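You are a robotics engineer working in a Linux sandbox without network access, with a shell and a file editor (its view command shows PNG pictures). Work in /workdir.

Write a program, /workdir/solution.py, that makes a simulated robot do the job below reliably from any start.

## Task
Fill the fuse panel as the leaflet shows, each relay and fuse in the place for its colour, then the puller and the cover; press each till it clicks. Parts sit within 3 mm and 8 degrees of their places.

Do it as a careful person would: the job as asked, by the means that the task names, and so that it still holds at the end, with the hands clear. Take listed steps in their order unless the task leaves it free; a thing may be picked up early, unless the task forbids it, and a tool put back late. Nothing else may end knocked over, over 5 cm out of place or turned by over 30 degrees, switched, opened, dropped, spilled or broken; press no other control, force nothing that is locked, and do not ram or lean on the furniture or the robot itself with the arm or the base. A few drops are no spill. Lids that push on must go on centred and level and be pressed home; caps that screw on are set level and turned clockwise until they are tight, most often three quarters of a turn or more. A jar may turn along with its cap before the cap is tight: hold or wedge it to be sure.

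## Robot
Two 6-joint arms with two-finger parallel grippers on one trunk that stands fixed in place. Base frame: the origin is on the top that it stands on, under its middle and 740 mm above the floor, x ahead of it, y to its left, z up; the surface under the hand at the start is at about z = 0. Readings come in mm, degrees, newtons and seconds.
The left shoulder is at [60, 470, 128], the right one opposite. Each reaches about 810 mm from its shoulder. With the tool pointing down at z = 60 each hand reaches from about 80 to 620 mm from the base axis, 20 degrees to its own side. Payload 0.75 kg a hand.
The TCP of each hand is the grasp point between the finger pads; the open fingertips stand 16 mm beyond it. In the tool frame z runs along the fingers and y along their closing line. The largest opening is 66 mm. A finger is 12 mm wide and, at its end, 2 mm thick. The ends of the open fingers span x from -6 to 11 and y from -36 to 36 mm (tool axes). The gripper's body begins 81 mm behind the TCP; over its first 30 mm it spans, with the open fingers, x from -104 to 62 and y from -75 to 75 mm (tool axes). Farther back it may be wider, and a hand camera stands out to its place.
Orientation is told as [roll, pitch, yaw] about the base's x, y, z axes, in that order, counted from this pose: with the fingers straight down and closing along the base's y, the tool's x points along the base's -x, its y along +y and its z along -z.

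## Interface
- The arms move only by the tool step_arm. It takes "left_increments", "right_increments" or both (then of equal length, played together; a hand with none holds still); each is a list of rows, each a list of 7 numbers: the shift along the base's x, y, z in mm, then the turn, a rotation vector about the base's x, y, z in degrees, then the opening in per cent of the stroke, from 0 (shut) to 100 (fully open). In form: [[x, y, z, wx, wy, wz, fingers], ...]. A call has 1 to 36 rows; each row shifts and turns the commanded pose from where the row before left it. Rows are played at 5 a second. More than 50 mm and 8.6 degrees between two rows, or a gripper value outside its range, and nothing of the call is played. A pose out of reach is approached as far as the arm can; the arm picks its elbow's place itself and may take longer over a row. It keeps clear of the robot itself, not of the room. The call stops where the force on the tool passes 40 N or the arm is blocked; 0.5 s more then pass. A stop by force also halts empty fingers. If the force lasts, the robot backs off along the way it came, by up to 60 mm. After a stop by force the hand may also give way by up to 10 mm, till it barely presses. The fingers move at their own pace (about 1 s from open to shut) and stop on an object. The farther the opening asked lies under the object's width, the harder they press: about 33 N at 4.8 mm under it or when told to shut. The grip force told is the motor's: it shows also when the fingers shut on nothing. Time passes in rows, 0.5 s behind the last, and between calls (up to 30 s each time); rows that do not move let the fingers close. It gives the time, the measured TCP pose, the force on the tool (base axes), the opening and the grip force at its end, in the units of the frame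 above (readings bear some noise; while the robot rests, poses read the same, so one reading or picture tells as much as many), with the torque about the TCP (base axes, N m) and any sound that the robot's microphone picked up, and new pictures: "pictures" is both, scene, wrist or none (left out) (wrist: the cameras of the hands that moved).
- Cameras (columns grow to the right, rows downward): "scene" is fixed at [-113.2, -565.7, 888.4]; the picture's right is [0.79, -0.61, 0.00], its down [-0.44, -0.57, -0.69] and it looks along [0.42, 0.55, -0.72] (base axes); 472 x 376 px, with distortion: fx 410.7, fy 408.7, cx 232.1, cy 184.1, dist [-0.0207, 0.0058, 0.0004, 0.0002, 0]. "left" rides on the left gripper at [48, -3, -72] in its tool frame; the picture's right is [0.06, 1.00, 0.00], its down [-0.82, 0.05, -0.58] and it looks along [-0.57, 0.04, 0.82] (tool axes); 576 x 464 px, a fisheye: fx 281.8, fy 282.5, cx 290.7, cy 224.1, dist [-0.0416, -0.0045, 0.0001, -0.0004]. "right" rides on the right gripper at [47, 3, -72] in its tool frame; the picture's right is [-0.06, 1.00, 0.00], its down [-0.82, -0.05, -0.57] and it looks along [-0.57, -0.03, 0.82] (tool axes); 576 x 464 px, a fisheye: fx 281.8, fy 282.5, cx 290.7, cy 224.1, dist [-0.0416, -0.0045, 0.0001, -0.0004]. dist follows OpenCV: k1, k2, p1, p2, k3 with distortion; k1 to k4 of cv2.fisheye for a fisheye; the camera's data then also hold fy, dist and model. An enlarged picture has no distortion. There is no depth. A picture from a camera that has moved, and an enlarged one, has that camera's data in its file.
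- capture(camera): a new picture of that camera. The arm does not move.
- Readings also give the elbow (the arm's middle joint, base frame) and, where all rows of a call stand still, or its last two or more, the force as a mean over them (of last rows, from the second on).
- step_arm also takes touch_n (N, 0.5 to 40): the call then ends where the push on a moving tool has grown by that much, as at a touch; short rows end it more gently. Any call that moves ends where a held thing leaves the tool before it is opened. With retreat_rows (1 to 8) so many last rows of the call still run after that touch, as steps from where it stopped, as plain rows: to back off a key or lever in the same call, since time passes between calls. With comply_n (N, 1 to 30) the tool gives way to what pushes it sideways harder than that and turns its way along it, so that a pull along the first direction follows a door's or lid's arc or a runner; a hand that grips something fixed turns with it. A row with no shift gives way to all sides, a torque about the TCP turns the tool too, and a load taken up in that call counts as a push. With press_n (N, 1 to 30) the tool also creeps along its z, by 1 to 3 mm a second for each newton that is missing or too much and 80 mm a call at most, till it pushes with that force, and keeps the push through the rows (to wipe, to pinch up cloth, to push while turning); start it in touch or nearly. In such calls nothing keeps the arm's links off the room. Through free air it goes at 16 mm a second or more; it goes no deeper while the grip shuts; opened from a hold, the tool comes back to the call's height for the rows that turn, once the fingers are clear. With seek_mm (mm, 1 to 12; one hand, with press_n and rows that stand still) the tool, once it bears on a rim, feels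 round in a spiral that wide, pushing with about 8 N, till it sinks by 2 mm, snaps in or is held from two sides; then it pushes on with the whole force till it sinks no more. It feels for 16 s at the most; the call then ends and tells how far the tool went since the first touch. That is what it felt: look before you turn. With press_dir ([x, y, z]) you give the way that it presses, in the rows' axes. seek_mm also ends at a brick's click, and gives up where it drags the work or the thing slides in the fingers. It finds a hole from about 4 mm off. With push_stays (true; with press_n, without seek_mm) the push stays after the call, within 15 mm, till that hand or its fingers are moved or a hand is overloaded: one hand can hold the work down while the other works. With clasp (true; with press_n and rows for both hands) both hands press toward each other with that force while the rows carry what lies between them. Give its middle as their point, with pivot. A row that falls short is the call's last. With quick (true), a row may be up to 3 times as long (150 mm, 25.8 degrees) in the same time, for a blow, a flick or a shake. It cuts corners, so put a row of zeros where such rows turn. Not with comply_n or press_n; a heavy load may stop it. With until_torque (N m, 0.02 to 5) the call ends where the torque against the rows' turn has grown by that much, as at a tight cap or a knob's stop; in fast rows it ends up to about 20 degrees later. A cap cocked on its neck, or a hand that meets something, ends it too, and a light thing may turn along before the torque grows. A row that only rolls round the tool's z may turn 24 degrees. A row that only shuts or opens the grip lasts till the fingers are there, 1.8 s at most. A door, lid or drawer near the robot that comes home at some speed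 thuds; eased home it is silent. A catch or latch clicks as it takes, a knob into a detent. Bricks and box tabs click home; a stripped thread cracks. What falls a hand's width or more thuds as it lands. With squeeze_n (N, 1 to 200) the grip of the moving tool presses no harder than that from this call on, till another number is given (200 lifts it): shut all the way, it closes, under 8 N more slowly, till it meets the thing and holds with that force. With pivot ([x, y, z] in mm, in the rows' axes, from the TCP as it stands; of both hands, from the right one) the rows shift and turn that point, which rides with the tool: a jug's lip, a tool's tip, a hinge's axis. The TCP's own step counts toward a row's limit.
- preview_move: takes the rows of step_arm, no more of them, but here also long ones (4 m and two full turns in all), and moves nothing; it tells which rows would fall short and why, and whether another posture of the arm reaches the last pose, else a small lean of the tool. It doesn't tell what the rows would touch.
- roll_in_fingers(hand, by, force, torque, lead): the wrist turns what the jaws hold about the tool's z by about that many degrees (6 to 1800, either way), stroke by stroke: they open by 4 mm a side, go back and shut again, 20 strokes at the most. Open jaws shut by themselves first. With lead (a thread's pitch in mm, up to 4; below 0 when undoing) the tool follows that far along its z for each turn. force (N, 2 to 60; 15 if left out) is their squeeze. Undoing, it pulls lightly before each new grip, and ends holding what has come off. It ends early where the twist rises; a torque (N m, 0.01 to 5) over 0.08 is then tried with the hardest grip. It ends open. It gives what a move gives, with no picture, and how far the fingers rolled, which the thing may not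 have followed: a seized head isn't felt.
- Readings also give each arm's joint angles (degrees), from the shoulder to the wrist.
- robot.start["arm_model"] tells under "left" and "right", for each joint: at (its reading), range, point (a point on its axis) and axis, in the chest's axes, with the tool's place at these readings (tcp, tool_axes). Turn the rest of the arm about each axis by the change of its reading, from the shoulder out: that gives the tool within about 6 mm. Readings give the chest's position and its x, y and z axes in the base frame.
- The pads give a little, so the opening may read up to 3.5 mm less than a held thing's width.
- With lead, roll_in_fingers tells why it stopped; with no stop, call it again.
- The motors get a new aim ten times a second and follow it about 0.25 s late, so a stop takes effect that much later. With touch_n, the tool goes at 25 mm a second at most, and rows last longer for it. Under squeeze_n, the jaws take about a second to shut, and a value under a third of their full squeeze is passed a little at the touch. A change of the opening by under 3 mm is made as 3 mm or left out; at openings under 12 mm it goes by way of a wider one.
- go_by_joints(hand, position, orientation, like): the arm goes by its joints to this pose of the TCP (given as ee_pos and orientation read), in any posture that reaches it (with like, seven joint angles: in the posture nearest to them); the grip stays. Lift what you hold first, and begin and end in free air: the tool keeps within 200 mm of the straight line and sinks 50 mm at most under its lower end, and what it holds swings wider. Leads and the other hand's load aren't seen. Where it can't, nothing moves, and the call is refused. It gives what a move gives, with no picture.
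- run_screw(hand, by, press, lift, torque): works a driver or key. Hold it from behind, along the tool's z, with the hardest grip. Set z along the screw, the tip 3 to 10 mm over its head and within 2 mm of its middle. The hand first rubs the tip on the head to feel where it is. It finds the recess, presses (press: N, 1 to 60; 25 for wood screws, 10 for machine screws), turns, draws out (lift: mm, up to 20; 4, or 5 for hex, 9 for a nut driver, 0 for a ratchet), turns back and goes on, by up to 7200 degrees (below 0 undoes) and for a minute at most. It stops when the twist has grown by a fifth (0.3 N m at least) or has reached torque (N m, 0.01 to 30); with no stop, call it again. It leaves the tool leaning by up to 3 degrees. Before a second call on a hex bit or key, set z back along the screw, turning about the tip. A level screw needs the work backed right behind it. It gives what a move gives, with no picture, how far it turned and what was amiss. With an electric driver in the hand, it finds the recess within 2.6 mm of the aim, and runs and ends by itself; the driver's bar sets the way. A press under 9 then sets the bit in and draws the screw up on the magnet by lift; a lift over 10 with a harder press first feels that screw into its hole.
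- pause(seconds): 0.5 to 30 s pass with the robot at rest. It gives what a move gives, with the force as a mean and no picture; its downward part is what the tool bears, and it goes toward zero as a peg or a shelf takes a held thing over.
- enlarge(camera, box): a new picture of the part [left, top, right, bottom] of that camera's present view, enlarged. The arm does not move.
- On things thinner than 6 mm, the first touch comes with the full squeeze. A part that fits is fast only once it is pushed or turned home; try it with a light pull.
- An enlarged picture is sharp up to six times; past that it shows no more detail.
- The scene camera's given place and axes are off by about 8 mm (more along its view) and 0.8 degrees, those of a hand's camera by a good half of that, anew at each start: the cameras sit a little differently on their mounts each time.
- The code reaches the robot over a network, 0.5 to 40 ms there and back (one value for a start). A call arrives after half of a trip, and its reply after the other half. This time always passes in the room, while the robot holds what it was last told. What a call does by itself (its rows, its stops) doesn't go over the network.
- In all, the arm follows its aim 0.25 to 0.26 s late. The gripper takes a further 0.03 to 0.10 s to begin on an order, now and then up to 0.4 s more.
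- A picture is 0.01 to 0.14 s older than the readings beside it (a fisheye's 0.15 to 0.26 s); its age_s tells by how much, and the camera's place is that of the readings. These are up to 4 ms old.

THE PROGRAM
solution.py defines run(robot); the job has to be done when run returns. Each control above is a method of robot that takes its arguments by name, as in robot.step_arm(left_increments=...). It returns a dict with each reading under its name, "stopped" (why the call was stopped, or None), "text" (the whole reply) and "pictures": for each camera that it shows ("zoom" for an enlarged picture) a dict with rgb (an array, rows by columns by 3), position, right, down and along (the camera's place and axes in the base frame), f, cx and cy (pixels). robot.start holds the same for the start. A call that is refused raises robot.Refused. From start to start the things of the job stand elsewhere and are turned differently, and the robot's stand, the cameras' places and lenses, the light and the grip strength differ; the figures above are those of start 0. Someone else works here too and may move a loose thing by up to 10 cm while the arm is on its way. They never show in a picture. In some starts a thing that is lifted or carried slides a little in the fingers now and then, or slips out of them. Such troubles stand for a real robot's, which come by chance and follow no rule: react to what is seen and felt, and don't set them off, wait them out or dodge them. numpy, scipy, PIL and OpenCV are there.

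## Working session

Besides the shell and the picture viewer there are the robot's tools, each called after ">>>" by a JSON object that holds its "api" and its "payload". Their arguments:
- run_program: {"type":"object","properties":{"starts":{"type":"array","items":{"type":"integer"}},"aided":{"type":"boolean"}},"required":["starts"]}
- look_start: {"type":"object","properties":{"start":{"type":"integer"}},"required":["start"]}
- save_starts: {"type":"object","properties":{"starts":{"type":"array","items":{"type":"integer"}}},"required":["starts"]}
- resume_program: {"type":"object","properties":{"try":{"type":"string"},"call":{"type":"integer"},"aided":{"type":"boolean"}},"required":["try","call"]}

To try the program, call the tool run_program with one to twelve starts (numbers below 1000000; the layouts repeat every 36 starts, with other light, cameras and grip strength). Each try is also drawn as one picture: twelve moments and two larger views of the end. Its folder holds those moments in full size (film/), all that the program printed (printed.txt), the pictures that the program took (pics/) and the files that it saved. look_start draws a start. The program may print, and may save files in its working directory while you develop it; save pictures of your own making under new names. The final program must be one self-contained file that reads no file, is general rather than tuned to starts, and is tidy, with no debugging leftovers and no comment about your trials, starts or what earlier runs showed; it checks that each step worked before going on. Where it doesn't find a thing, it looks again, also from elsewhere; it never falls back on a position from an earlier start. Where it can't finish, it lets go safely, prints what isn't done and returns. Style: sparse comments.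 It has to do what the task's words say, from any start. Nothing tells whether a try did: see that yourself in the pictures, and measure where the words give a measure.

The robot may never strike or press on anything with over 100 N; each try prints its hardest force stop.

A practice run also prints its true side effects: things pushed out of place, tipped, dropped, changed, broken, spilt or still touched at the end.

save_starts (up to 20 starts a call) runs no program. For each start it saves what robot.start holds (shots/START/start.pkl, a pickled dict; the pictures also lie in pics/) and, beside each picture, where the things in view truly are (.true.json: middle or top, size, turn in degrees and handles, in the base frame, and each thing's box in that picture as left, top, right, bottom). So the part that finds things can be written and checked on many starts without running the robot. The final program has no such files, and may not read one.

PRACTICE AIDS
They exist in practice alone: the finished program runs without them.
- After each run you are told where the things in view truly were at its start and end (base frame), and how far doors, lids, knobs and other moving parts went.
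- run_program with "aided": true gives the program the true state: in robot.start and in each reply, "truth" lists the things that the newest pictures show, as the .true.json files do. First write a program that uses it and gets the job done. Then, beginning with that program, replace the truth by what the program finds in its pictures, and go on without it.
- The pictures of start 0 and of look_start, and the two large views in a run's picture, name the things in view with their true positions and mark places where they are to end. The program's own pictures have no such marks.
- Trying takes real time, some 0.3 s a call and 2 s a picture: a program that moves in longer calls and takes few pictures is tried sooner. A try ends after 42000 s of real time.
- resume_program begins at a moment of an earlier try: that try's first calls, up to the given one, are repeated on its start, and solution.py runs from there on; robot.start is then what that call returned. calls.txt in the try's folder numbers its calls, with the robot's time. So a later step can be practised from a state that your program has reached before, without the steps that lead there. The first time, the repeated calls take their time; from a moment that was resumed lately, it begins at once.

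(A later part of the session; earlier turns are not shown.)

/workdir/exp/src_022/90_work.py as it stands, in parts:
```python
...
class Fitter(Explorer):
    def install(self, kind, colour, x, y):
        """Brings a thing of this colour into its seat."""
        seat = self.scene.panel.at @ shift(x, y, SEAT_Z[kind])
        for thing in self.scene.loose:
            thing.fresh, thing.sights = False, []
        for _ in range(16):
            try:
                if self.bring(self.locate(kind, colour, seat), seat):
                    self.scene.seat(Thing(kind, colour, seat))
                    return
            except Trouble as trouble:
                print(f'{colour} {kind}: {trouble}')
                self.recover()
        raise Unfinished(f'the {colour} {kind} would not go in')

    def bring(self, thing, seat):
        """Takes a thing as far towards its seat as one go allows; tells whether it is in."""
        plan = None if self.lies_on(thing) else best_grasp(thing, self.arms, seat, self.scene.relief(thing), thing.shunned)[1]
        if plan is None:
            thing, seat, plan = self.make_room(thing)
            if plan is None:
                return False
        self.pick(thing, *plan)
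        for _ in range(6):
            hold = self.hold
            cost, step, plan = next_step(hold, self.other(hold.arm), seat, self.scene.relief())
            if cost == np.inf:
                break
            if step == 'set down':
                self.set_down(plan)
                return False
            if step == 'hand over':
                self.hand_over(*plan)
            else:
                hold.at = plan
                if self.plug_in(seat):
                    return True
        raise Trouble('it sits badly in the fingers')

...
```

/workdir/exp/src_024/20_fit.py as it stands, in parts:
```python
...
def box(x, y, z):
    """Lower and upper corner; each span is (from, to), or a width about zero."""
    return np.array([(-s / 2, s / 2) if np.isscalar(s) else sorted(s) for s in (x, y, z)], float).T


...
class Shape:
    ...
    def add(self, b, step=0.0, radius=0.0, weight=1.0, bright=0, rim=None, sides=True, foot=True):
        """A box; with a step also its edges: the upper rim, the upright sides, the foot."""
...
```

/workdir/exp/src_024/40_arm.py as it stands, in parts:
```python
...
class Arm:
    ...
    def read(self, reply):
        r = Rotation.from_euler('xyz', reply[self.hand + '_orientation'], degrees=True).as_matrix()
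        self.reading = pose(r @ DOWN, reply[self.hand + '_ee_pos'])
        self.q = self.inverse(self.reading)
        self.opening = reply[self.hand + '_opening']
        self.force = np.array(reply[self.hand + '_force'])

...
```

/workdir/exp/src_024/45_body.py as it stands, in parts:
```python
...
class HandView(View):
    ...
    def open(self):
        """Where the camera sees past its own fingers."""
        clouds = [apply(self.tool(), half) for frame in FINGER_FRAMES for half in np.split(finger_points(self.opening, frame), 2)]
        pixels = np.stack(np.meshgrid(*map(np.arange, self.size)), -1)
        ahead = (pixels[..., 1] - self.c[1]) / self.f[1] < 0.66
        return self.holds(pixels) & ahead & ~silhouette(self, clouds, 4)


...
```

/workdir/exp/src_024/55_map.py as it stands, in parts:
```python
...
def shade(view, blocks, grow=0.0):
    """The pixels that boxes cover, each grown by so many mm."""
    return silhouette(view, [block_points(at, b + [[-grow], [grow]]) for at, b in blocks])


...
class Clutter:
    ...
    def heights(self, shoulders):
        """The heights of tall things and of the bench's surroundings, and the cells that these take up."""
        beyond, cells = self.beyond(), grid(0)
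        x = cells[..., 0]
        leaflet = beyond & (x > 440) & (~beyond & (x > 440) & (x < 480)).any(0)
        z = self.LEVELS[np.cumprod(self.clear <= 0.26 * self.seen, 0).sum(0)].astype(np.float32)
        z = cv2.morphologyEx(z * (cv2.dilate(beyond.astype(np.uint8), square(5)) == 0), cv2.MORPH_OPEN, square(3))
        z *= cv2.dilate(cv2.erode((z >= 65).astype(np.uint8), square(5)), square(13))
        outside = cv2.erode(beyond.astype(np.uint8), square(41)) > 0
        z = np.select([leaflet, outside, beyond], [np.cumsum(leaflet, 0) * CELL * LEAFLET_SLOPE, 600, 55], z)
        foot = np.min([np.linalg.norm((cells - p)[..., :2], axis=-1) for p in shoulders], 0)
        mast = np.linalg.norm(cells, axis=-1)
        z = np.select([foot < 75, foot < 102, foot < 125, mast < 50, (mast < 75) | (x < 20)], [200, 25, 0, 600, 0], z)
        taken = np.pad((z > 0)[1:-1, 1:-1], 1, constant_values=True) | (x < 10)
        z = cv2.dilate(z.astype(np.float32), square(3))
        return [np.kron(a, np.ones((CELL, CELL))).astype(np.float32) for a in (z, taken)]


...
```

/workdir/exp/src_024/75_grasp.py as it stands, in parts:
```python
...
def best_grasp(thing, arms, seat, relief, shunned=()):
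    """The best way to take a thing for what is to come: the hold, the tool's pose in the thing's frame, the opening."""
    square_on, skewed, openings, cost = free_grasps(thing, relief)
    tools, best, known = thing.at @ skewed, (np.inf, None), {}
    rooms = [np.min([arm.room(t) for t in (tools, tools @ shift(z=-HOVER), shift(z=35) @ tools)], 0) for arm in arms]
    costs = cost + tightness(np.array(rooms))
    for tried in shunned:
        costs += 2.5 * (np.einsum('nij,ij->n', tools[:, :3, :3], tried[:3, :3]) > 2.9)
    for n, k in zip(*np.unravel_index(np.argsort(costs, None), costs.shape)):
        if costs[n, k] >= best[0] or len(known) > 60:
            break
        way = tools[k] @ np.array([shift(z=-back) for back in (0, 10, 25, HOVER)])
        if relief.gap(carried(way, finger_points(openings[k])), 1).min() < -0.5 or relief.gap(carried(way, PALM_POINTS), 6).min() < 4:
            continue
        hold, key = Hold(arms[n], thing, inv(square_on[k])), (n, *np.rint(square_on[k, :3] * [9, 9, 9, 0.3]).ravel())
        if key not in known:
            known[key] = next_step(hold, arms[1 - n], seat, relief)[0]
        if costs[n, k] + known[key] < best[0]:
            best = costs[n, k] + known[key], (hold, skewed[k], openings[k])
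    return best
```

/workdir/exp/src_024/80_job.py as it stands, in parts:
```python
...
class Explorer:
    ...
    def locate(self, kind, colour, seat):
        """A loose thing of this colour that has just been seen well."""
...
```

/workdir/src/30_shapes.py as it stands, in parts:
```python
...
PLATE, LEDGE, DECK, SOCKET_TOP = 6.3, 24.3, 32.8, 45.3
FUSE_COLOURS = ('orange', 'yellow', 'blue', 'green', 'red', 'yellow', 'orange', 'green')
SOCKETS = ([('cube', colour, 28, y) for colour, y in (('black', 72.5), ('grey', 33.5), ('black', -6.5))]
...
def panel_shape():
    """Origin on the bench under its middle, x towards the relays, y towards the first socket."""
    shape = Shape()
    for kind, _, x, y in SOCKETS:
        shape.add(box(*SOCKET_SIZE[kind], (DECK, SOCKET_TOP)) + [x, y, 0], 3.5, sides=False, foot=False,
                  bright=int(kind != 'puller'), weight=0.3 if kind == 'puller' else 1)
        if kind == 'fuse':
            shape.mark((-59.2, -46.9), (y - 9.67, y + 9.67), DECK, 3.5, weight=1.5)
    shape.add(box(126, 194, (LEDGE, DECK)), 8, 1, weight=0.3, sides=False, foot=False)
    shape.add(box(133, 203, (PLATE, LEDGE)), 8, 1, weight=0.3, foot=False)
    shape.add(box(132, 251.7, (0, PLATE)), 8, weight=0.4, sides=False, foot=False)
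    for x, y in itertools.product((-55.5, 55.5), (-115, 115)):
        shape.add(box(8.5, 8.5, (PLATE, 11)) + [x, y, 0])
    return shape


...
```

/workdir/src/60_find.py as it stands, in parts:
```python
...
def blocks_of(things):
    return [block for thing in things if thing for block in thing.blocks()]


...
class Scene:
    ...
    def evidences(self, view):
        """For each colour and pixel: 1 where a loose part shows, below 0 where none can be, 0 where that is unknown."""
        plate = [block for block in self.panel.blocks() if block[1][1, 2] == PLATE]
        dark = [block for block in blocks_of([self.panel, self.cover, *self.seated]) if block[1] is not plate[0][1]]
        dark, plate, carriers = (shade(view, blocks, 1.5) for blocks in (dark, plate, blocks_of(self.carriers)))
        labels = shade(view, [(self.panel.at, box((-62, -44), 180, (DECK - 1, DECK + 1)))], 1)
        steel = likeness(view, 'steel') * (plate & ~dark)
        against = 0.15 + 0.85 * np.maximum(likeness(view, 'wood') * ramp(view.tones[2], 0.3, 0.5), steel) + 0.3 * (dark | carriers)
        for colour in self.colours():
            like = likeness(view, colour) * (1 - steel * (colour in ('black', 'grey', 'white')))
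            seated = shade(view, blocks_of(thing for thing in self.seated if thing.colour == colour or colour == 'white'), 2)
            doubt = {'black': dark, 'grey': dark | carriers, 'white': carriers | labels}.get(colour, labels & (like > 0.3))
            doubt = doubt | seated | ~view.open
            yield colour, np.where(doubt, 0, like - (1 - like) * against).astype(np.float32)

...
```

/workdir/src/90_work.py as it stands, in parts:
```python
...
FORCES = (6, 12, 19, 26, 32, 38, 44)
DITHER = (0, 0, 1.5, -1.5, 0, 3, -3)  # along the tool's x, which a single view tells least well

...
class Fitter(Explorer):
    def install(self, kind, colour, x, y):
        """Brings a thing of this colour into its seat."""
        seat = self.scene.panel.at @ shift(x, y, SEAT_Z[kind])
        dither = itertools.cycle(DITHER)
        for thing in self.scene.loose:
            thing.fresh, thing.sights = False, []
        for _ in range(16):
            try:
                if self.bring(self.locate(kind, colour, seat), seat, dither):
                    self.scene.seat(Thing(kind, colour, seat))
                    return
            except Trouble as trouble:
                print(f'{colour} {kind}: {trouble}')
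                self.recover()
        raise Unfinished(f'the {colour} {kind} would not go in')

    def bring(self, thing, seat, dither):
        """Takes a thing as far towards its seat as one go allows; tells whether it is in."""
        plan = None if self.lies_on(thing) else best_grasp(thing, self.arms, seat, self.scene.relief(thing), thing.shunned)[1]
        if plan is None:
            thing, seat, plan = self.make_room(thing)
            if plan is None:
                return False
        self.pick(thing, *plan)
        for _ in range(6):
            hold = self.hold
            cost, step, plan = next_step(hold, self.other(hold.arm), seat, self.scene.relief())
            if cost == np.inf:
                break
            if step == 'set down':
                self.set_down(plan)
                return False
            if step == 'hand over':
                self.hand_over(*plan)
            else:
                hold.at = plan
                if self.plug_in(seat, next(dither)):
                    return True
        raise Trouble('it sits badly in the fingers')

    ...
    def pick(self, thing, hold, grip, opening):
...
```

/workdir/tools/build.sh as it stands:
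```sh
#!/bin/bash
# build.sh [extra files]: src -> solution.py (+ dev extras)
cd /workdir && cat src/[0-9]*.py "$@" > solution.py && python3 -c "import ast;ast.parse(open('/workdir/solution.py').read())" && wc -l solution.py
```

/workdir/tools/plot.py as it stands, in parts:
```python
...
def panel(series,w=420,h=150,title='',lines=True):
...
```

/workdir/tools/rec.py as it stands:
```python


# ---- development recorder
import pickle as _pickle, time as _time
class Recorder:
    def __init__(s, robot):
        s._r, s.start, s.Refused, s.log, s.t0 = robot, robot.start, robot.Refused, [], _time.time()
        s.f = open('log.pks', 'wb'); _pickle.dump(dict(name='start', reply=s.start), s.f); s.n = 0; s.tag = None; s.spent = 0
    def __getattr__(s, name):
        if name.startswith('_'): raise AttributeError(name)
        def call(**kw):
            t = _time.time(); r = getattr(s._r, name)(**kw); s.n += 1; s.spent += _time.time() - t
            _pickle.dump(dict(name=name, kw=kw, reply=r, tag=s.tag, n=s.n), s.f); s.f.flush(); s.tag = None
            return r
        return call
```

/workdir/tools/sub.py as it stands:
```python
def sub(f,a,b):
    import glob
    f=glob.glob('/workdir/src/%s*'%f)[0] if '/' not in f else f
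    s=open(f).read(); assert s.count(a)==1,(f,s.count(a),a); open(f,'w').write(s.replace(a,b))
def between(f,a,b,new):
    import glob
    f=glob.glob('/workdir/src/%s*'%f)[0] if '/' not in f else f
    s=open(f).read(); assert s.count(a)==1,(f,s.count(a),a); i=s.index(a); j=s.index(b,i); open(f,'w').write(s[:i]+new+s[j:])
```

View /workdir/v/a.jpg

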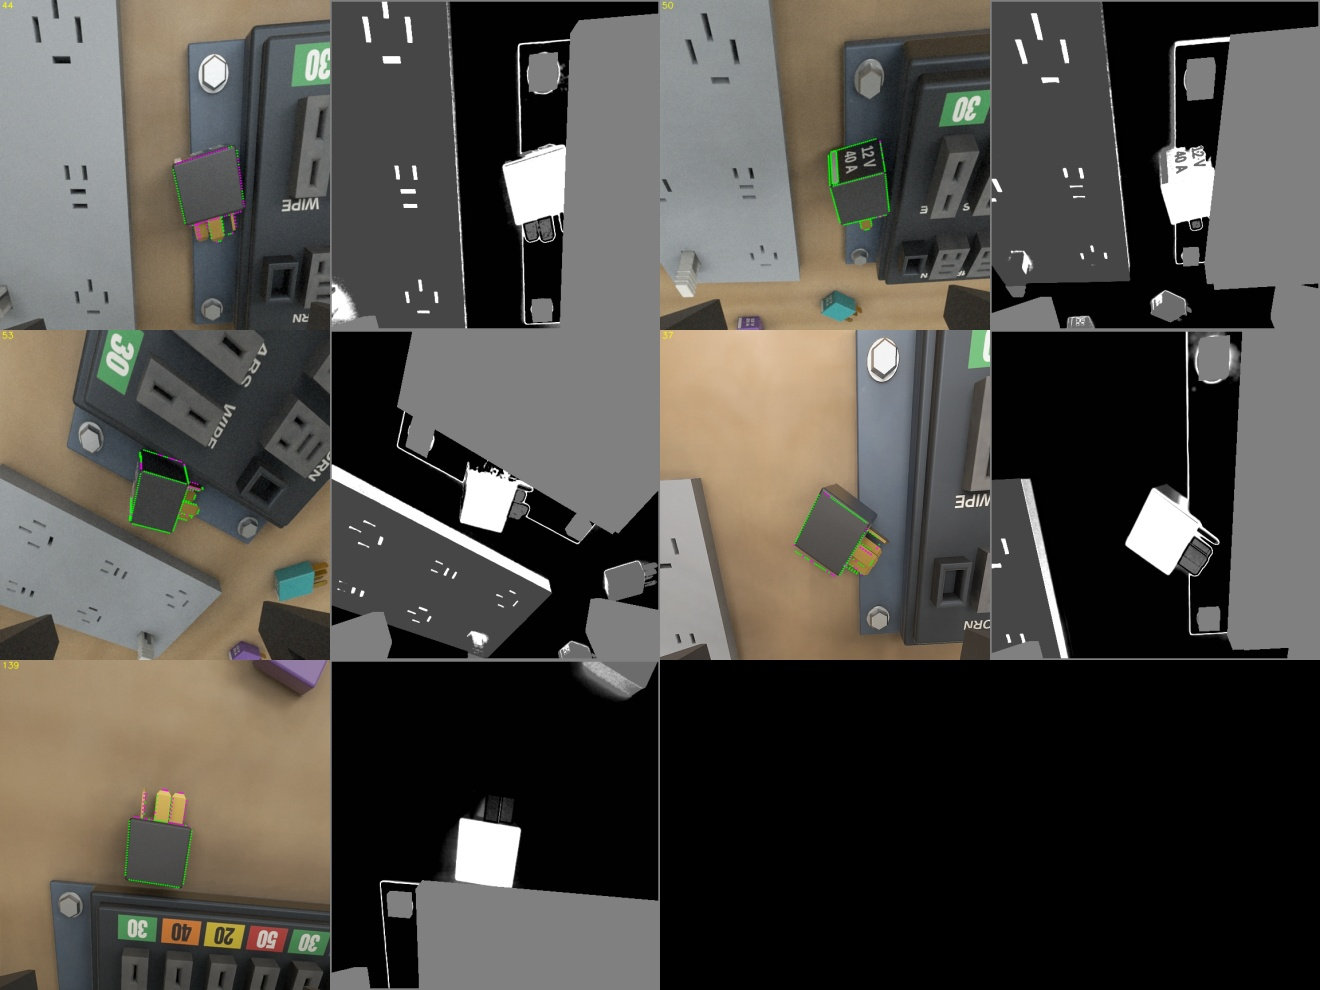

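```bash
cd /workdir && grep -n -E "INSTALL|TROUBLE|pick|set down|plugged|grip" runs/024_start10/trace.txt | sed -n '28,110p' | cut -c1-170
```

```text
166:[281] TROUBLE it sits badly in the fingers
168:[282]   set down [197.1 -17.   41.6]
172:[292]   pick purple[197, -20, 13]0.79 left axis 0 open+10 tilt 10 skew 0
175:[303]     grip left 0.0 21.6 33.2 [  3.8 -14.5   0. ]
179:[305]   set down [190.  -21.8  33.3]
180:[309]   pick purple[194, -18, 24]0.90 right axis 1 open+10 tilt 0 skew 0
183:[316]     grip right 0.0 14.1 32.7 [0.6 1.5 5.9]
195:[332]   plugged False
205:[344]   plugged False
217:[359]   plugged True
218:[359] INSTALL 4 ('slim', 'teal', 28, -63) t=486 real=531 wait=499
222:[362]   pick teal[205, -140, 8]0.87 right axis 0 open+10 tilt 0 skew 0
225:[368]     grip right 0.0 21.6 32.8 [-1.  -2.6  5.7]
227:[370]   set down [190.4 -17.   17. ]
228:[375]   pick teal[194, -18, 8]0.90 left axis 0 open+10 tilt 0 skew 0
231:[384]     grip left 0.0 21.6 33.7 [-0.1 -2.7  6.9]
238:[398]     grip right 0.0 14.1 32.8 [-2.2 -6.5  0.5]
252:[423]   plugged True
253:[423] INSTALL 5 ('fuse', 'orange', -26, 77) t=587 real=636 wait=600
257:[427]   pick orange[469, 248, 4]1.00 left axis 0 open+10 tilt 0 skew 0
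260:[433]     grip left 0.0 27.5 32.9 [-0.6  0.1  7.3]
262:[435]   set down [196.1 -16.1  17.2]
263:[440]   pick orange[194, -18, 4]0.90 right axis 0 open+10 tilt 0 skew 0
266:[448]     grip right 0.0 27.5 33.2 [0.5 1.3 8.5]
272:[462]     grip left 0.0 7.8 32.8 [-3.4  6.8  0.3]
284:[483]   plugged True
285:[483] INSTALL 6 ('fuse', 'yellow', -26, 55) t=692 real=741 wait=701
289:[486]   pick yellow[277, 106, 10]0.89 left axis 2 open+10 tilt 0 skew 0
292:[492]     grip left 0.0 34.7 9.7 [-0.9  1.3  7. ]
295:[494] TROUBLE it is not to be made out between the fingers
301:[501]   pick yellow[400, 116, 4]0.90 left axis 0 open+10 tilt 0 skew 0
304:[507]     grip left 0.0 27.5 33.1 [ 1.5 -1.6 12. ]
310:[518]     grip right 0.0 7.2 33.2 [-3.7 -8.6  0.1]
322:[543]   plugged True
323:[543] INSTALL 7 ('fuse', 'blue', -26, 33) t=771 real=828 wait=783
327:[547]   pick blue[446, -150, 4]1.00 right axis 0 open+10 tilt 10 skew 0
330:[553]     grip right 0.0 27.5 33.0 [-0.6 -2.   2.2]
336:[565]     grip left 0.0 7.8 33.3 [-3.8  7.   0. ]
347:[589]   plugged True
348:[589] INSTALL 8 ('fuse', 'green', -26, 11) t=835 real=898 wait=851
352:[592]   pick green[466, 87, 4]0.91 left axis 0 open+10 tilt 0 skew 0
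355:[602]     grip left 0.0 27.5 33.3 [-6.3  6.8  7.9]
361:[613]     grip right 0.0 7.8 32.7 [-1.4 -6.5  0.1]
372:[634]   plugged True
373:[634] INSTALL 9 ('fuse', 'red', -26, -11) t=887 real=959 wait=910
377:[637]   pick red[408, -34, 4]0.87 right axis 2 open+10 tilt 0 skew 0
380:[644]     grip right 0.0 32.5 9.8 [1.6 2.  6.8]
382:[646]   set down [201.  -14.4  17.5]
383:[650]   pick red[194, -18, 5]0.90 left axis 0 open+10 tilt 0 skew 0
386:[658]     grip left 0.0 27.5 32.8 [ 1.6 -3.3  9.2]
392:[672]     grip right 0.0 7.8 32.8 [-0.9 -3.5  1.4]
403:[696]   plugged True
404:[696] INSTALL 10 ('fuse', 'yellow', -26, -33) t=990 real=1069 wait=1015
408:[700]   pick yellow[277, 107, 13]0.93 left axis 2 open+13 tilt 12 skew 10
411:[706]     grip left 0.0 37.1 9.7 [-2.1  1.1  4.8]
412:[708] TROUBLE the fingers missed it
417:[713]   pick yellow[279, 107, 10]0.83 left axis 2 open+10 tilt 20 skew 0
420:[719]     grip left 0.0 32.3 10.0 [-0.4  2.7 -0.3]
422:[721] TROUBLE the yellow fuse slipped out of the left hand
438:[755]   pick yellow[279, 107, 10]0.80 left axis 2 open+10 tilt 0 skew 0
441:[761]     grip left 0.0 32.5 10.1 [ 3.6 -3.   7.5]
443:[763] TROUBLE the yellow fuse slipped out of the left hand
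454:[775]   pick yellow[276, 107, 14]0.83 left axis 2 open+16 tilt 13 skew 18
457:[781]     grip left 0.0 38.1 9.9 [-0.6 -0.1  5.1]
458:[783] TROUBLE the fingers missed it
463:[788]   pick yellow[277, 106, 14]0.93 left axis 2 open+16 tilt 17 skew 18
466:[794]     grip left 0.0 38.2 10.1 [-0.8  0.4  4.1]
467:[796] TROUBLE the fingers missed it
476:[823]   pick yellow[276, 107, 15]0.82 left axis 2 open+16 tilt 14 skew 18
479:[829]     grip left 0.0 37.1 9.4 [ 0.2 -1.7  4.7]
480:[831] TROUBLE the fingers missed it
485:[836]   pick yellow[278, 107, 14]0.86 left axis 2 open+17 tilt 17 skew 20
488:[844]     grip left 0.0 33.0 9.7 [-0.4  3.7 -0.5]
490:[846] TROUBLE the yellow fuse slipped out of the left hand
495:[852]   pick yellow[276, 107, 15]0.84 left axis 0 open+2 tilt 32 skew 0
498:[863]     grip left 0.0 28.2 32.9 [ 0.7 -0.1  5.2]
500:[865] TROUBLE the yellow fuse slipped out of the left hand
505:[872]   pick yellow[270, 105, 19]0.80 left axis 1 open+13 tilt 26 skew 10
508:[878]     grip left 0.0 7.0 32.5 [-1.   1.4  7.5]
520:[897]   plugged True
521:[897] INSTALL 11 ('fuse', 'orange', -26, -55) t=1294 real=1338 wait=1259
525:[900]   pick orange[201, 252, 4]1.00 left axis 0 open+10 tilt 0 skew 0
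528:[906]     grip left 0.0 28.0 32.7 [ 1.7  3.2 11.4]
```

```bash
cd /workdir && cat > exp/p1.py <<'EOF'
exec(open('/workdir/tools/sub.py').read())
sub('30',"shape.add(box(132, 251.7, (0, PLATE)), 8,","shape.add(BASE, 8,")
sub('30',"FUSE_COLOURS = (","BASE = box(132, 251.7, (0, PLATE))\nFUSE_COLOURS = (")
between('60',"        plate = [block for","        labels = shade(view",'''        dark = shade(view, [block for block in blocks_of([self.panel, self.cover, *self.seated]) if block[1] is not BASE], 1.5)
        plate, carriers = shade(view, [(self.panel.at, BASE)], 1.5), shade(view, blocks_of(self.carriers), 1.5)
''')
sub('75',"""        costs += 2.5 * (np.einsum('nij,ij->n', tools[:, :3, :3], tried[:3, :3]) > 2.9)
""","""        costs += 1.5 * (np.einsum('nij,ij->n', tools[:, :3, :3], tried[:3, :3]) > 2.9)
        costs += 1.5 * (np.abs(tools[:, :3, 1] @ tried[:3, 1]) > 0.85)
""")
sub('55',"foot < 75,","foot < 88,")
sub('90',"DITHER = (0, 0, 1.5, -1.5, 0, 3, -3)","DITHER = (0, 0, 1.5, -1.5)")
sub('90',"        dither = itertools.cycle(DITHER)\n","")
sub('90',"self.bring(self.locate(kind, colour, seat), seat, dither)","self.bring(self.locate(kind, colour, seat), seat)")
sub('90',"def bring(self, thing, seat, dither)","def bring(self, thing, seat)")
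sub('90',"""        self.pick(thing, *plan)
""","""        self.pick(thing, *plan)
        dither = itertools.cycle(DITHER)
""")
EOF
python3 exp/p1.py && python3 exp/t3.py 2>&1 | cut -c1-220 | tail -32
```

```text
019_start0 0.6s false hints [('brown', [324.0, 326.0, 21.0], 0.67), ('orange', [228.0, 261.0, 5.0], 0.17)] missed [] weakest true [0.77, 0.86, 0.89]
   red False true red [232. 249.   4.] merit 0.74 tilt 0 [-0.7   0.   -0.15] True
019_start10 0.6s false hints [('grey', [203.0, -85.0, 20.0], 0.29), ('brown', [331.0, 174.0, 21.0], 0.76)] missed [] weakest true [0.35, 0.71, 0.78]
   brown False true yellow [270. 103.  12.] merit 0.49 tilt 0 [53.39 65.55 10.23] True
   green False true green [121.  62.   4.] merit 0.56 tilt 0 [ 0.79  1.22 -0.15] True
   grey False true grey [466. -68.  14.] merit 0.67 tilt 38 [ 4.29 13.06 12.35] True
019_start11 0.6s false hints [('black', [247.0, -432.0, 20.0], 0.36), ('brown', [332.0, 228.0, 21.0], 0.64), ('orange', [269.0, -422.0, 5.0], 0.27), ('green', [200.0, 129.0, 5.0], 0.19)] missed [] weakest true [0.43, 0.5
   green False true green [340. 161.  10.] merit 0.64 tilt 45 [-5.46 -5.3   8.  ] True
   red False true red [427.  32.   4.] merit 0.67 tilt 0 [ 9.05  0.42 10.6 ] False
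   green True true green [460. 105.   4.] merit 0.97 tilt 0 [ 0.72  6.14 -0.15] False
   teal False true teal [189. 120.   8.] merit 0.73 tilt 0 [ 0.56  2.26 -0.35] True
019_start13 0.6s false hints [('black', [243.0, -493.0, 20.0], 0.57), ('grey', [335.0, 431.0, 20.0], 0.36), ('grey', [152.0, -142.0, 20.0], 0.27), ('grey', [247.0, -233.0, 20.0], 0.19), ('brown', [328.0, 173.0, 21.0], 0.
140
[[ 0.56  0.   -5.46 -5.3  -2.15  0.12]
 [ 0.75  0.   -2.16 -1.99 -0.35  0.12]
 [ 0.94  0.    0.38  0.33 -0.15  0.31]
 [ 1.   19.36  2.15  3.61  0.    0.69]
 [ 1.   44.91  9.05 13.06 12.35  1.05]]
black [0.22 0.28 0.39 0.24 0.31 0.41]
grey [0.65 0.81 0.86 0.75 0.86 0.88]
orange [0.78 1.   1.09 0.8  1.   1.1 ]
other-brown [0.56 0.56 0.56 0.71 0.71 0.71]
other-grey [0.86 0.86 0.86 0.87 0.87 0.87]
8
```

```bash
cd /workdir && cp -r src exp/src_025 && tools/build.sh tools/rec.py tools/trace.py && python3 -c "import ast;ast.parse(open('solution.py').read())"; df -h /workdir | tail -1; du -sh runs
```

```text
2243 solution.py
/dev/vda        252G  8.2G   73G  11% /
6.2G	runs
```

>>> {"api": "run_program", "payload": {"starts": [9,12,14,17,18,19]}}

```text
start 9: the program ran to its end; ended at 1145 s after 801 calls; force stops 0; side effects: none; picture: runs/025_start9/film.png
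truly, at the start (base frame, mm): cube relay middle [179.0, -265.0, 14.0], turned 148.0 degrees; cube relay middle [164.0, -42.0, 14.0], turned -73.0 degrees; cube relay middle [307.0, -83.0, 20.0], turned -81.0 degrees; slim relay middle [474.0, -193.0, 8.0], turned -1.0 degrees; slim relay middle [441.0, -94.0, 8.0], turned 48.0 degrees; maxi fuse middle [584.0, 263.0, 4.0], turned -56.0 degrees; maxi fuse middle [339.0, 170.0, 6.0], turned 106.0 degrees; maxi fuse middle [445.0, 182.0, 4.0], turned 154.0 degrees; maxi fuse middle [468.0, 278.0, 4.0], turned 94.0 degrees; maxi fuse middle [459.0, 44.0, 4.0], turned 90.0 degrees; maxi fuse middle [119.0, 42.0, 4.0], turned 164.0 degrees; maxi fuse middle [456.0, 113.0, 4.0], turned -33.0 degrees; maxi fuse middle [89.0, 150.0, 4.0], turned 72.0 degrees; fuse puller middle [352.0, -203.0, 25.0], turned -94.0 degrees; panel cover middle [315.0, 441.0, 38.0], turned -139.0 degrees; relay carrier middle [298.0, -173.0, 8.0], turned -94.0 degrees
truly, at the end (base frame, mm): cube relay middle [343.0, 107.0, 53.0], turned -90.0 degrees; cube relay middle [343.0, 68.0, 52.0], turned -90.0 degrees; cube relay middle [343.0, 29.0, 52.0], turned -90.0 degrees; slim relay middle [343.0, -3.0, 52.0], turned -90.0 degrees; slim relay middle [343.0, -28.0, 52.0], turned -90.0 degrees; maxi fuse middle [289.0, -20.0, 50.0], turned 90.0 degrees; maxi fuse middle [289.0, 2.0, 50.0], turned 90.0 degrees; maxi fuse middle [289.0, 68.0, 50.0], turned -90.0 degrees; maxi fuse middle [289.0, -42.0, 50.0], turned -90.0 degrees; maxi fuse middle [289.0, 24.0, 50.0], turned 90.0 degrees; maxi fuse middle [289.0, 90.0, 50.0], turned -90.0 degrees; maxi fuse middle [289.0, 112.0, 51.0], turned 90.0 degrees; maxi fuse middle [289.0, 46.0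, 50.0], turned -90.0 degrees; fuse puller middle [343.0, -50.0, 53.0], turned 90.0 degrees; panel cover middle [315.0, 35.0, 62.0], turned 90.0 degrees; filter element middle [255.0, -420.0, 31.0], turned -90.0 degrees

start 12: the program ran to its end; ended at 1163 s after 780 calls; force stops 0; side effects: none; picture: runs/025_start12/film.png
truly, at the start (base frame, mm): cube relay middle [467.0, -66.0, 14.0], turned 124.0 degrees; cube relay middle [420.0, -160.0, 14.0], turned -90.0 degrees; cube relay middle [139.0, -22.0, 14.0], turned 132.0 degrees; slim relay middle [175.0, 77.0, 8.0], turned -45.0 degrees; slim relay middle [125.0, -95.0, 8.0], turned 70.0 degrees; maxi fuse middle [399.0, -49.0, 4.0], turned 173.0 degrees; maxi fuse middle [260.0, 128.0, 7.0], turned 90.0 degrees; maxi fuse middle [422.0, 68.0, 4.0], turned 119.0 degrees; maxi fuse middle [498.0, 326.0, 4.0], turned 104.0 degrees; maxi fuse middle [469.0, 150.0, 4.0], turned 47.0 degrees; maxi fuse middle [66.0, 102.0, 4.0], turned -136.0 degrees; maxi fuse middle [306.0, 129.0, 4.0], turned -7.0 degrees; maxi fuse middle [219.0, -53.0, 4.0], turned 99.0 degrees; fuse puller middle [317.0, -264.0, 25.0], turned -75.0 degrees; panel cover middle [256.0, 390.0, 38.0], turned -113.0 degrees; relay carrier middle [256.0, -253.0, 8.0], turned -75.0 degrees
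truly, at the end (base frame, mm): cube relay middle [343.0, 57.0, 52.0], turned -90.0 degrees; cube relay middle [343.0, 18.0, 53.0], turned -90.0 degrees; cube relay middle [343.0, -21.0, 53.0], turned -89.0 degrees; slim relay middle [343.0, -53.0, 53.0], turned -89.0 degrees; slim relay middle [343.0, -78.0, 52.0], turned -89.0 degrees; maxi fuse middle [289.0, 62.0, 50.0], turned -90.0 degrees; maxi fuse middle [289.0, -48.0, 50.0], turned -90.0 degrees; maxi fuse middle [289.0, 18.0, 50.0], turned -90.0 degrees; maxi fuse middle [289.0, -4.0, 50.0], turned -90.0 degrees; maxi fuse middle [289.0, -26.0, 50.0], turned 90.0 degrees; maxi fuse middle [289.0, 40.0, 50.0], turned -90.0 degrees; maxi fuse middle [289.0, -70.0, 51.0], turned 90.0 degrees; maxi fuse middle [289.0, -92.0, 50.0], turned 90.0 degrees; fuse puller middle [343.0, -100.0, 53.0], turned -90.0 degrees; panel cover middle [256.0, 390.0, 38.0], turned -113.0 degrees; relay carrier middle [256.0, -254.0, 8.0], turned -75.0 degrees
Giving up: not all things are to be found. Not done: clear cover

start 14: the program ran to its end; ended at 1089 s after 748 calls; force stops 0; side effects: none; picture: runs/025_start14/film.png
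truly, at the start (base frame, mm): cube relay middle [462.0, 29.0, 14.0], turned -105.0 degrees; cube relay middle [208.0, -81.0, 14.0], turned -168.0 degrees; cube relay middle [395.0, -82.0, 17.0], turned -20.0 degrees; slim relay middle [338.0, -288.0, 8.0], turned -104.0 degrees; slim relay middle [220.0, -212.0, 8.0], turned 88.0 degrees; maxi fuse middle [167.0, 51.0, 4.0], turned -49.0 degrees; maxi fuse middle [159.0, 181.0, 4.0], turned -19.0 degrees; maxi fuse middle [414.0, 5.0, 4.0], turned 18.0 degrees; maxi fuse middle [216.0, 379.0, 4.0], turned -75.0 degrees; maxi fuse middle [422.0, 154.0, 4.0], turned -46.0 degrees; maxi fuse middle [464.0, 145.0, 4.0], turned -50.0 degrees; maxi fuse middle [468.0, 232.0, 4.0], turned -32.0 degrees; maxi fuse middle [457.0, 92.0, 4.0], turned 82.0 degrees; fuse puller middle [381.0, -206.0, 25.0], turned -90.0 degrees; panel cover middle [424.0, 436.0, 38.0], turned 132.0 degrees; spare fuse middle [325.0, 218.0, 21.0], turned -90.0 degrees
truly, at the end (base frame, mm): cube relay middle [343.0, 29.0, 52.0], turned -90.0 degrees; cube relay middle [343.0, 68.0, 52.0], turned -90.0 degrees; cube relay middle [343.0, 107.0, 52.0], turned -89.0 degrees; slim relay middle [343.0, -3.0, 52.0], turned -90.0 degrees; slim relay middle [343.0, -28.0, 52.0], turned -90.0 degrees; maxi fuse middle [289.0, 112.0, 50.0], turned 90.0 degrees; maxi fuse middle [289.0, 2.0, 50.0], turned 90.0 degrees; maxi fuse middle [289.0, 68.0, 50.0], turned 90.0 degrees; maxi fuse middle [289.0, -42.0, 50.0], turned 90.0 degrees; maxi fuse middle [289.0, 24.0, 50.0], turned 90.0 degrees; maxi fuse middle [289.0, 90.0, 50.0], turned 90.0 degrees; maxi fuse middle [289.0, -20.0, 50.0], turned 90.0 degrees; maxi fuse middle [289.0, 46.0, 50.0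], turned 90.0 degrees; fuse puller middle [343.0, -50.0, 53.0], turned 90.0 degrees; panel cover middle [315.0, 35.0, 62.0], turned 90.0 degrees; filter element middle [255.0, -420.0, 31.0], turned -90.0 degrees

start 17: the program ran to its end; ended at 1262 s after 836 calls; force stops 0; side effects: none; picture: runs/025_start17/film.png
truly, at the start (base frame, mm): cube relay middle [342.0, 2.0, 19.0], turned -95.0 degrees; cube relay middle [477.0, 112.0, 14.0], turned 171.0 degrees; cube relay middle [265.0, 270.0, 18.0], turned 90.0 degrees; slim relay middle [479.0, -14.0, 8.0], turned -178.0 degrees; slim relay middle [179.0, -141.0, 8.0], turned 135.0 degrees; maxi fuse middle [425.0, 379.0, 4.0], turned -5.0 degrees; maxi fuse middle [206.0, 5.0, 4.0], turned -108.0 degrees; maxi fuse middle [404.0, 31.0, 4.0], turned 120.0 degrees; maxi fuse middle [161.0, 290.0, 4.0], turned -46.0 degrees; maxi fuse middle [185.0, 201.0, 4.0], turned 139.0 degrees; maxi fuse middle [427.0, 210.0, 4.0], turned -143.0 degrees; maxi fuse middle [418.0, 128.0, 4.0], turned -78.0 degrees; maxi fuse middle [368.0, 275.0, 6.0], turned 51.0 degrees; fuse puller middle [386.0, -111.0, 25.0], turned -90.0 degrees; panel cover middle [316.0, 543.0, 38.0], turned -9.0 degrees; relay carrier middle [330.0, -85.0, 8.0], turned -90.0 degrees
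truly, at the end (base frame, mm): cube relay middle [343.0, 207.0, 53.0], turned -90.0 degrees; cube relay middle [343.0, 168.0, 52.0], turned -90.0 degrees; cube relay middle [343.0, 129.0, 52.0], turned -90.0 degrees; slim relay middle [343.0, 97.0, 52.0], turned -90.0 degrees; slim relay middle [343.0, 72.0, 52.0], turned -90.0 degrees; maxi fuse middle [289.0, 80.0, 50.0], turned 90.0 degrees; maxi fuse middle [289.0, 190.0, 50.0], turned -90.0 degrees; maxi fuse middle [289.0, 168.0, 50.0], turned -90.0 degrees; maxi fuse middle [289.0, 58.0, 50.0], turned 90.0 degrees; maxi fuse middle [289.0, 124.0, 50.0], turned -90.0 degrees; maxi fuse middle [289.0, 102.0, 51.0], turned -90.0 degrees; maxi fuse middle [289.0, 212.0, 50.0], turned 90.0 degrees; maxi fuse middle [289.0, 146.0, 50.0], turned -90.0 degrees; fuse puller middle [343.0, 50.0, 53.0], turned 90.0 degrees; panel cover middle [315.0, 135.0, 62.0], turned 90.0 degrees; filter element middle [255.0, -320.0, 31.0], turned -90.0 degrees
black cube: it does not lie as expected

start 18: the program ran to its end; ended at 1286 s after 879 calls; force stops 1, the hardest at 44 N; side effects: none; picture: runs/025_start18/film.png
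truly, at the start (base frame, mm): cube relay middle [101.0, 12.0, 14.0], turned 17.0 degrees; cube relay middle [406.0, -340.0, 14.0], turned 32.0 degrees; cube relay middle [114.0, -143.0, 14.0], turned 165.0 degrees; slim relay middle [424.0, -97.0, 8.0], turned 7.0 degrees; slim relay middle [380.0, -46.0, 8.0], turned 60.0 degrees; maxi fuse middle [107.0, 85.0, 4.0], turned -80.0 degrees; maxi fuse middle [171.0, 53.0, 4.0], turned -107.0 degrees; maxi fuse middle [44.0, 89.0, 4.0], turned 179.0 degrees; maxi fuse middle [135.0, 165.0, 4.0], turned -123.0 degrees; maxi fuse middle [284.0, 442.0, 4.0], turned 17.0 degrees; maxi fuse middle [416.0, 100.0, 4.0], turned -179.0 degrees; maxi fuse middle [287.0, 114.0, 9.0], turned 95.0 degrees; maxi fuse middle [209.0, 122.0, 6.0], turned 92.0 degrees; fuse puller middle [312.0, -309.0, 25.0], turned -111.0 degrees; panel cover middle [293.0, 338.0, 38.0], turned 0.0 degrees; filter cap middle [315.0, -450.0, 47.0], turned -90.0 degrees
truly, at the end (base frame, mm): cube relay middle [293.0, -21.0, 53.0], turned -89.0 degrees; cube relay middle [293.0, 18.0, 52.0], turned -89.0 degrees; cube relay middle [293.0, 57.0, 52.0], turned -89.0 degrees; slim relay middle [293.0, -53.0, 53.0], turned -89.0 degrees; slim relay middle [293.0, -78.0, 52.0], turned -89.0 degrees; maxi fuse middle [239.0, 62.0, 50.0], turned 90.0 degrees; maxi fuse middle [239.0, 40.0, 50.0], turned 90.0 degrees; maxi fuse middle [239.0, 18.0, 51.0], turned -90.0 degrees; maxi fuse middle [239.0, -4.0, 50.0], turned 90.0 degrees; maxi fuse middle [239.0, -26.0, 53.0], turned 90.0 degrees; maxi fuse middle [239.0, -48.0, 50.0], turned -90.0 degrees; maxi fuse middle [239.0, -70.0, 50.0], turned -90.0 degrees; maxi fuse middle [239.0, -92.0,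 50.0], turned -90.0 degrees; fuse puller middle [293.0, -100.0, 53.0], turned -90.0 degrees; panel cover middle [265.0, -15.0, 62.0], turned 90.0 degrees; relay carrier middle [270.0, -265.0, 8.0], turned -111.0 degrees
blue fuse: it sits badly in the fingers
blue fuse: it sits badly in the fingers
blue fuse: it sits badly in the fingers
blue fuse: the fingers missed it
red fuse: the left hand was stopped: stopped in row 2 (left hand): the force on the tool passed its limit at 44 N (the readings are from after the stop); the commanded pose is now the measured one

start 19: the program ran to its end; ended at 1182 s after 827 calls; force stops 0; side effects: none; picture: runs/025_start19/film.png
truly, at the start (base frame, mm): cube relay middle [374.0, 131.0, 14.0], turned 106.0 degrees; cube relay middle [111.0, -58.0, 14.0], turned 154.0 degrees; cube relay middle [399.0, -120.0, 15.0], turned 15.0 degrees; slim relay middle [130.0, 32.0, 8.0], turned -57.0 degrees; slim relay middle [117.0, 138.0, 8.0], turned -100.0 degrees; maxi fuse middle [381.0, 307.0, 4.0], turned 15.0 degrees; maxi fuse middle [65.0, 210.0, 4.0], turned 113.0 degrees; maxi fuse middle [347.0, 229.0, 4.0], turned 91.0 degrees; maxi fuse middle [405.0, 187.0, 4.0], turned -97.0 degrees; maxi fuse middle [131.0, 219.0, 4.0], turned 168.0 degrees; maxi fuse middle [119.0, 319.0, 4.0], turned 178.0 degrees; maxi fuse middle [360.0, 8.0, 4.0], turned 8.0 degrees; maxi fuse middle [381.0, 349.0, 4.0], turned -76.0 degrees; fuse puller middle [344.0, -178.0, 25.0], turned -97.0 degrees; panel cover middle [321.0, 495.0, 38.0], turned -102.0 degrees; filter cap middle [315.0, -350.0, 47.0], turned -90.0 degrees
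truly, at the end (base frame, mm): cube relay middle [293.0, 79.0, 53.0], turned -90.0 degrees; cube relay middle [293.0, 118.0, 53.0], turned -91.0 degrees; cube relay middle [293.0, 157.0, 52.0], turned -91.0 degrees; slim relay middle [293.0, 47.0, 52.0], turned -91.0 degrees; slim relay middle [293.0, 22.0, 52.0], turned -90.0 degrees; maxi fuse middle [239.0, 30.0, 51.0], turned 90.0 degrees; maxi fuse middle [239.0, 140.0, 50.0], turned -90.0 degrees; maxi fuse middle [239.0, 118.0, 50.0], turned -90.0 degrees; maxi fuse middle [239.0, 96.0, 50.0], turned -90.0 degrees; maxi fuse middle [239.0, 74.0, 50.0], turned -90.0 degrees; maxi fuse middle [239.0, 52.0, 50.0], turned -90.0 degrees; maxi fuse middle [239.0, 162.0, 50.0], turned -90.0 degrees; maxi fuse middle [239.0, 8.0, 50.0], turned 90.0 degrees; fuse puller middle [293.0, 0.0, 53.0], turned -90.0 degrees; panel cover middle [265.0, 85.0, 62.0], turned 90.0 degrees; filter cap middle [315.0, -350.0, 47.0], turned -90.0 degrees
```

```bash
cd /workdir; grep -n -E "survey|INSTALL 14" runs/025_start12/trace.txt | cut -c1-330; sed -n '/INSTALL 14/,$p' runs/025_start12/trace.txt | grep -v survey | cut -c1-200 | head -30
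```

```text
12:[34] survey 11 [318.1 -18.1  -0.   -0.    0.   -0.2] [array([-0.1,  0.3, -0.3, -0.5, -1.2,  3.7]), array([ 0.9,  0. ,  0.2, -3.2, -0.8,  0.5])] carriers [array([ 259. , -255.6]), array([329.4, 197. ])] cover None black?[147, -27, 20]0.94 black?[474, -75, 20]0.82 grey?[423, -157, 20]0.95 grey?[147, -29, 20]0.35 purple?[176, 82
406:[705] INSTALL 14 ('cover', 'clear', 0, 0) t=1060 real=1012 wait=963
407:[724] survey 11 [318.1 -18.1  -0.   -0.    0.   -0.2] [array([-0.1,  0.3, -0.3, -0.5, -1.2,  3.7]), array([ 0.9,  0. ,  0.2, -3.2, -0.8,  0.5])] carriers [array([ 258.1, -255.8]), array([330.1, 196.7])] cover None 
408:[742] survey 11 [318.1 -18.1  -0.   -0.    0.   -0.2] [array([-0.1,  0.3, -0.3, -0.5, -1.2,  3.7]), array([ 0.9,  0. ,  0.2, -3.2, -0.8,  0.5])] carriers [array([ 257.8, -256.1]), array([330.4, 196.9])] cover None 
409:[760] survey 11 [318.1 -18.1  -0.   -0.    0.   -0.2] [array([-0.1,  0.3, -0.3, -0.5, -1.2,  3.7]), array([ 0.9,  0. ,  0.2, -3.2, -0.8,  0.5])] carriers [array([329.8, 197.7]), array([ 258. , -256.3])] cover None 
410:[778] survey 11 [318.1 -18.1  -0.   -0.    0.   -0.2] [array([-0.1,  0.3, -0.3, -0.5, -1.2,  3.7]), array([ 0.9,  0. ,  0.2, -3.2, -0.8,  0.5])] carriers [array([ 258. , -256.2]), array([330. , 196.8])] cover None 
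[705] INSTALL 14 ('cover', 'clear', 0, 0) t=1060 real=1012 wait=963
[778] END real=1115
```

```bash
cd /workdir && sed -n '/INSTALL 7/,/INSTALL 8/p' runs/025_start18/trace.txt | grep -v line_up | cut -c1-170 | head -70; echo ......; sed -n '/INSTALL 9/,/INSTALL 10/p' runs/025_start18/trace.txt | cut -c1-190
```

```text
[401] INSTALL 7 ('fuse', 'blue', -26, 33) t=593 real=543 wait=514
[401]   examine blue?[49, 88, 5]0.73
[404]     fit sight left 0.85 n712 [-2.2 -1.  -0.8  0.1  0.1 -0.1]
[405]     seen blue[50, 85, 4]0.87
[405]   pick blue[50, 85, 4]0.87 left axis 0 open+16 tilt 20 skew 18
[407]     fit behold left 0.94 n129 [ 1.  -0.6  0.8  0.   0.8 -0. ]
[411]     grip left 0.0 28.1 33.3 [0.9 2.1 4.5]
[413]     fit look_in_hand left 0.93 n126 [ 0.6  1.1  4.8 -2.3 -3.3  1.8]
[413] TROUBLE it sits badly in the fingers
[413]   recover
[414]   set down [54.7 89.1 17.6]
[420]   examine blue[56, 88, 5]0.90
[422]     fit sight left 0.82 n690 [-2.2 -0.5 -0.9  0.   0.1 -0. ]
[423]     seen blue[55, 86, 4]0.95
[423]   pick blue[55, 86, 4]0.95 left axis 0 open+10 tilt 20 skew 0
[425]     fit behold left 0.92 n124 [ 1.1 -0.5  1.   0.1 -0.2 -0.1]
[429]     grip left 0.0 27.6 32.7 [ 1.4 -0.1  6.9]
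[431]     fit look_in_hand left 0.98 n122 [ 0.2  0.4 -0.3 -1.1 -0.2  0.1]
[431] TROUBLE it sits badly in the fingers
[431]   recover
[432]   set down [59.4 88.6 15.9]
[438]   examine blue[56, 88, 4]0.90
[440]     fit sight left 0.83 n695 [-2.2 -1.1 -0.5  0.1 -0.  -0.1]
[441]     seen blue[55, 89, 4]0.90
[441]   pick blue[55, 89, 4]0.90 left axis 0 open+10 tilt 20 skew 0
[443]     fit behold left 0.93 n125 [ 1.  -0.4  1.1  0.1  0.1 -0.1]
[447]     grip left 0.0 27.6 32.9 [ 1.1 -3.7  5.8]
[449]     fit look_in_hand left 1.00 n125 [ 0.2  0.3  1.  -1.4 -0.1  0.2]
[449] TROUBLE it sits badly in the fingers
[449]   recover
[450]   set down [59.3 90.8 15.9]
[456]   examine blue[57, 90, 4]0.90
[458]     fit sight left 0.82 n708 [-1.6 -1.5 -0.8 -0.  -0.1 -0.2]
[459]     seen blue[56, 91, 4]0.87
[459]   pick blue[56, 91, 4]0.87 left axis 0 open+10 tilt 10 skew 0
[461]     fit behold left 0.93 n126 [ 0.9  0.   3.5 -0.2  0.  -0. ]
[465]     grip left 0.0 0.0 25.2 [ 0.9 -0.2  6.1]
[467] TROUBLE the fingers missed it
[467]   recover
[469]   examine blue[59, 93, 4]0.87
[471]     fit sight left 0.75 n223 [-0.9 -0.2  2.8 -0.3 -0.3  0. ]
[472]     seen blue?[140, 99, 5]0.30
[472]   examine blue?[140, 99, 5]0.30
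[474]     fit sight left 0.79 n351 [-0.9 -0.5  0.4 -0.  -0.1 -0.1]
[475]     seen blue[138, 100, 4]0.79
[475]   pick blue[138, 100, 4]0.79 left axis 0 open+10 tilt 0 skew 0
[477]     fit behold left 0.79 n139 [ 0.4 -1.8  1.2  0.7  0.   0.1]
[481]     grip left 0.0 27.6 33.5 [-0.5 -0.8  9.1]
[483]     fit look_in_hand left 0.94 n157 [ 0.3  0.  -0.3 -2.1 -0.1 -0.2]
[483]   hand over at [210.   0. 120.]
[486]     fit look_in_hand left 0.94 n139 [-0.1 -0.7  0.2 -1.9  0.6  1.4]
[490]     fit hand_over right 0.93 n87 [ 0.5 -0.  -2.3  0.3 -0.3 -1.7]
[496]     grip right 0.0 7.1 32.9 [-1.8 -4.7 -0.8]
[501]     fit look_in_hand right 0.93 n98 [-1.4  0.2  1.1  0.9  0.8 -0.4]
[501]   plug in right axis 1 depth 13.1 yaw 1
[504]     fit look_in_hand right 0.86 n100 [-1.2  0.1  0.8  0.3  1.4 -0. ]
[505]     fit sight right 0.91 n540 [-0.   0.9  0.7  0.3 -0.   0.1]
[511]     fit sight right 0.92 n505 [ 0.  -0.2  0.3 -0.  -0.   0. ]
[513]     push 6 [-0.4  0.2  5.8  0.3 -0.2 -0.1] [-1.  -0.4 10.9] [] 
[514]     push 12 [-0.4  0.3  4.8  0.2 -0.4  0.2] [-1.5 -3.7 15. ] [] 
[515]     push 19 [-0.8  0.2  0.4 -0.4 -1.1  0.5] [-1.4 -0.5 15.7] ['snap'] 
[516]     push 0 [-0.8  0.1  0.6 -0.4 -1.1  0.5] [-1.9 -1.8  0.5] ['snap'] 
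[518]   plugged True
[518] INSTALL 8 ('fuse', 'green', -26, 11) t=778 real=701 wait=664
......
[567] INSTALL 9 ('fuse', 'red', -26, -11) t=842 real=767 wait=728
[567]   examine red?[284, 436, 5]0.67
[570]     fit sight left 0.00 n0 [0. 0. 0. 0. 0. 0.]
[571]     seen red[282, 437, 4]1.00
[571]   pick red[282, 437, 4]1.00 left axis 0 open+10 tilt 0 skew 0
[574]     fit behold left 0.85 n148 [-1.   0.4  2.  -0.6  0.1  0. ]
[580]     line_up [ 1. -0.  0.]
[582]     STOPPED stopped in row 2 (left hand): the force on the tool passed its limit at 44 N (the readings are from after the stop); the commanded pose is now the measured one
[582] TROUBLE the left hand was stopped: stopped in row 2 (left hand): the force on the tool passed its limit at 44 N (the readings are from after the stop); the commanded pose is now the me
[582]   recover
[584]   examine red[281, 436, 3]1.00
[586]     fit sight left 0.97 n59 [ 0.7  1.2 -4.1  0.4 -0.   0.1]
[587]     seen red[283, 437, 4]0.90
[587]   pick red[283, 437, 4]0.90 left axis 0 open+10 tilt 0 skew 0
[589]     fit behold left 0.83 n141 [-0.9  3.6 -0.8  0.3  0.4 -0. ]
[593]     line_up [ 0.7 -0.4  0.4]
[595]     grip left 0.0 27.7 33.5 [-7.5  0.1 27.4]
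[597]     fit look_in_hand left 0.95 n149 [ 0.1  0.3  1.2  2.9  0.1 -0. ]
[597]   hand over at [170.   0. 120.]
[599]     fit look_in_hand left 0.97 n152 [ 0.  -0.3  0.  -1.7 -0.2 -0.3]
[602]     fit hand_over right 0.90 n89 [-0.7  0.7  1.6 -0.4  0.8  0.2]
[604]     line_up [0.1 0.1 0.2]
[606]     grip right 0.0 7.0 32.7 [-0.3 -8.8 -0.6]
[611]     fit look_in_hand right 0.95 n109 [ 0.7 -0.1  0.9 -0.1  0.2 -0.3]
[611]   plug in right axis 1 depth 12.9 yaw 0
[613]     fit look_in_hand right 0.92 n106 [-1.1  0.1  1.5 -0.1  0.8  0.2]
[614]     fit sight right 0.87 n580 [-0.1  0.6  0.7  0.3 -0.2  0.1]
[616]     line_up [-0.4 -0.1 -0.3]
[618]     fit sight right 0.90 n537 [ 0.2  0.2 -0.1  0.   0.   0. ]
[620]     push 6 [ 0.1 -0.   4.8  0.1 -0.  -0.1] [-2.2 -2.3  8.4] [] 
[621]     push 12 [-0.1  0.3  1.7  0.2 -0.6  0.4] [-0.5  2.8 11.3] ['snap'] 
[622]     push 0 [-0.   0.2  1.5  0.2 -0.7  0.2] [ 2.4  2.9 -0.8] ['snap'] 
[624]   plugged True
[624] INSTALL 10 ('fuse', 'yellow', -26, -33) t=922 real=846 wait=803
```

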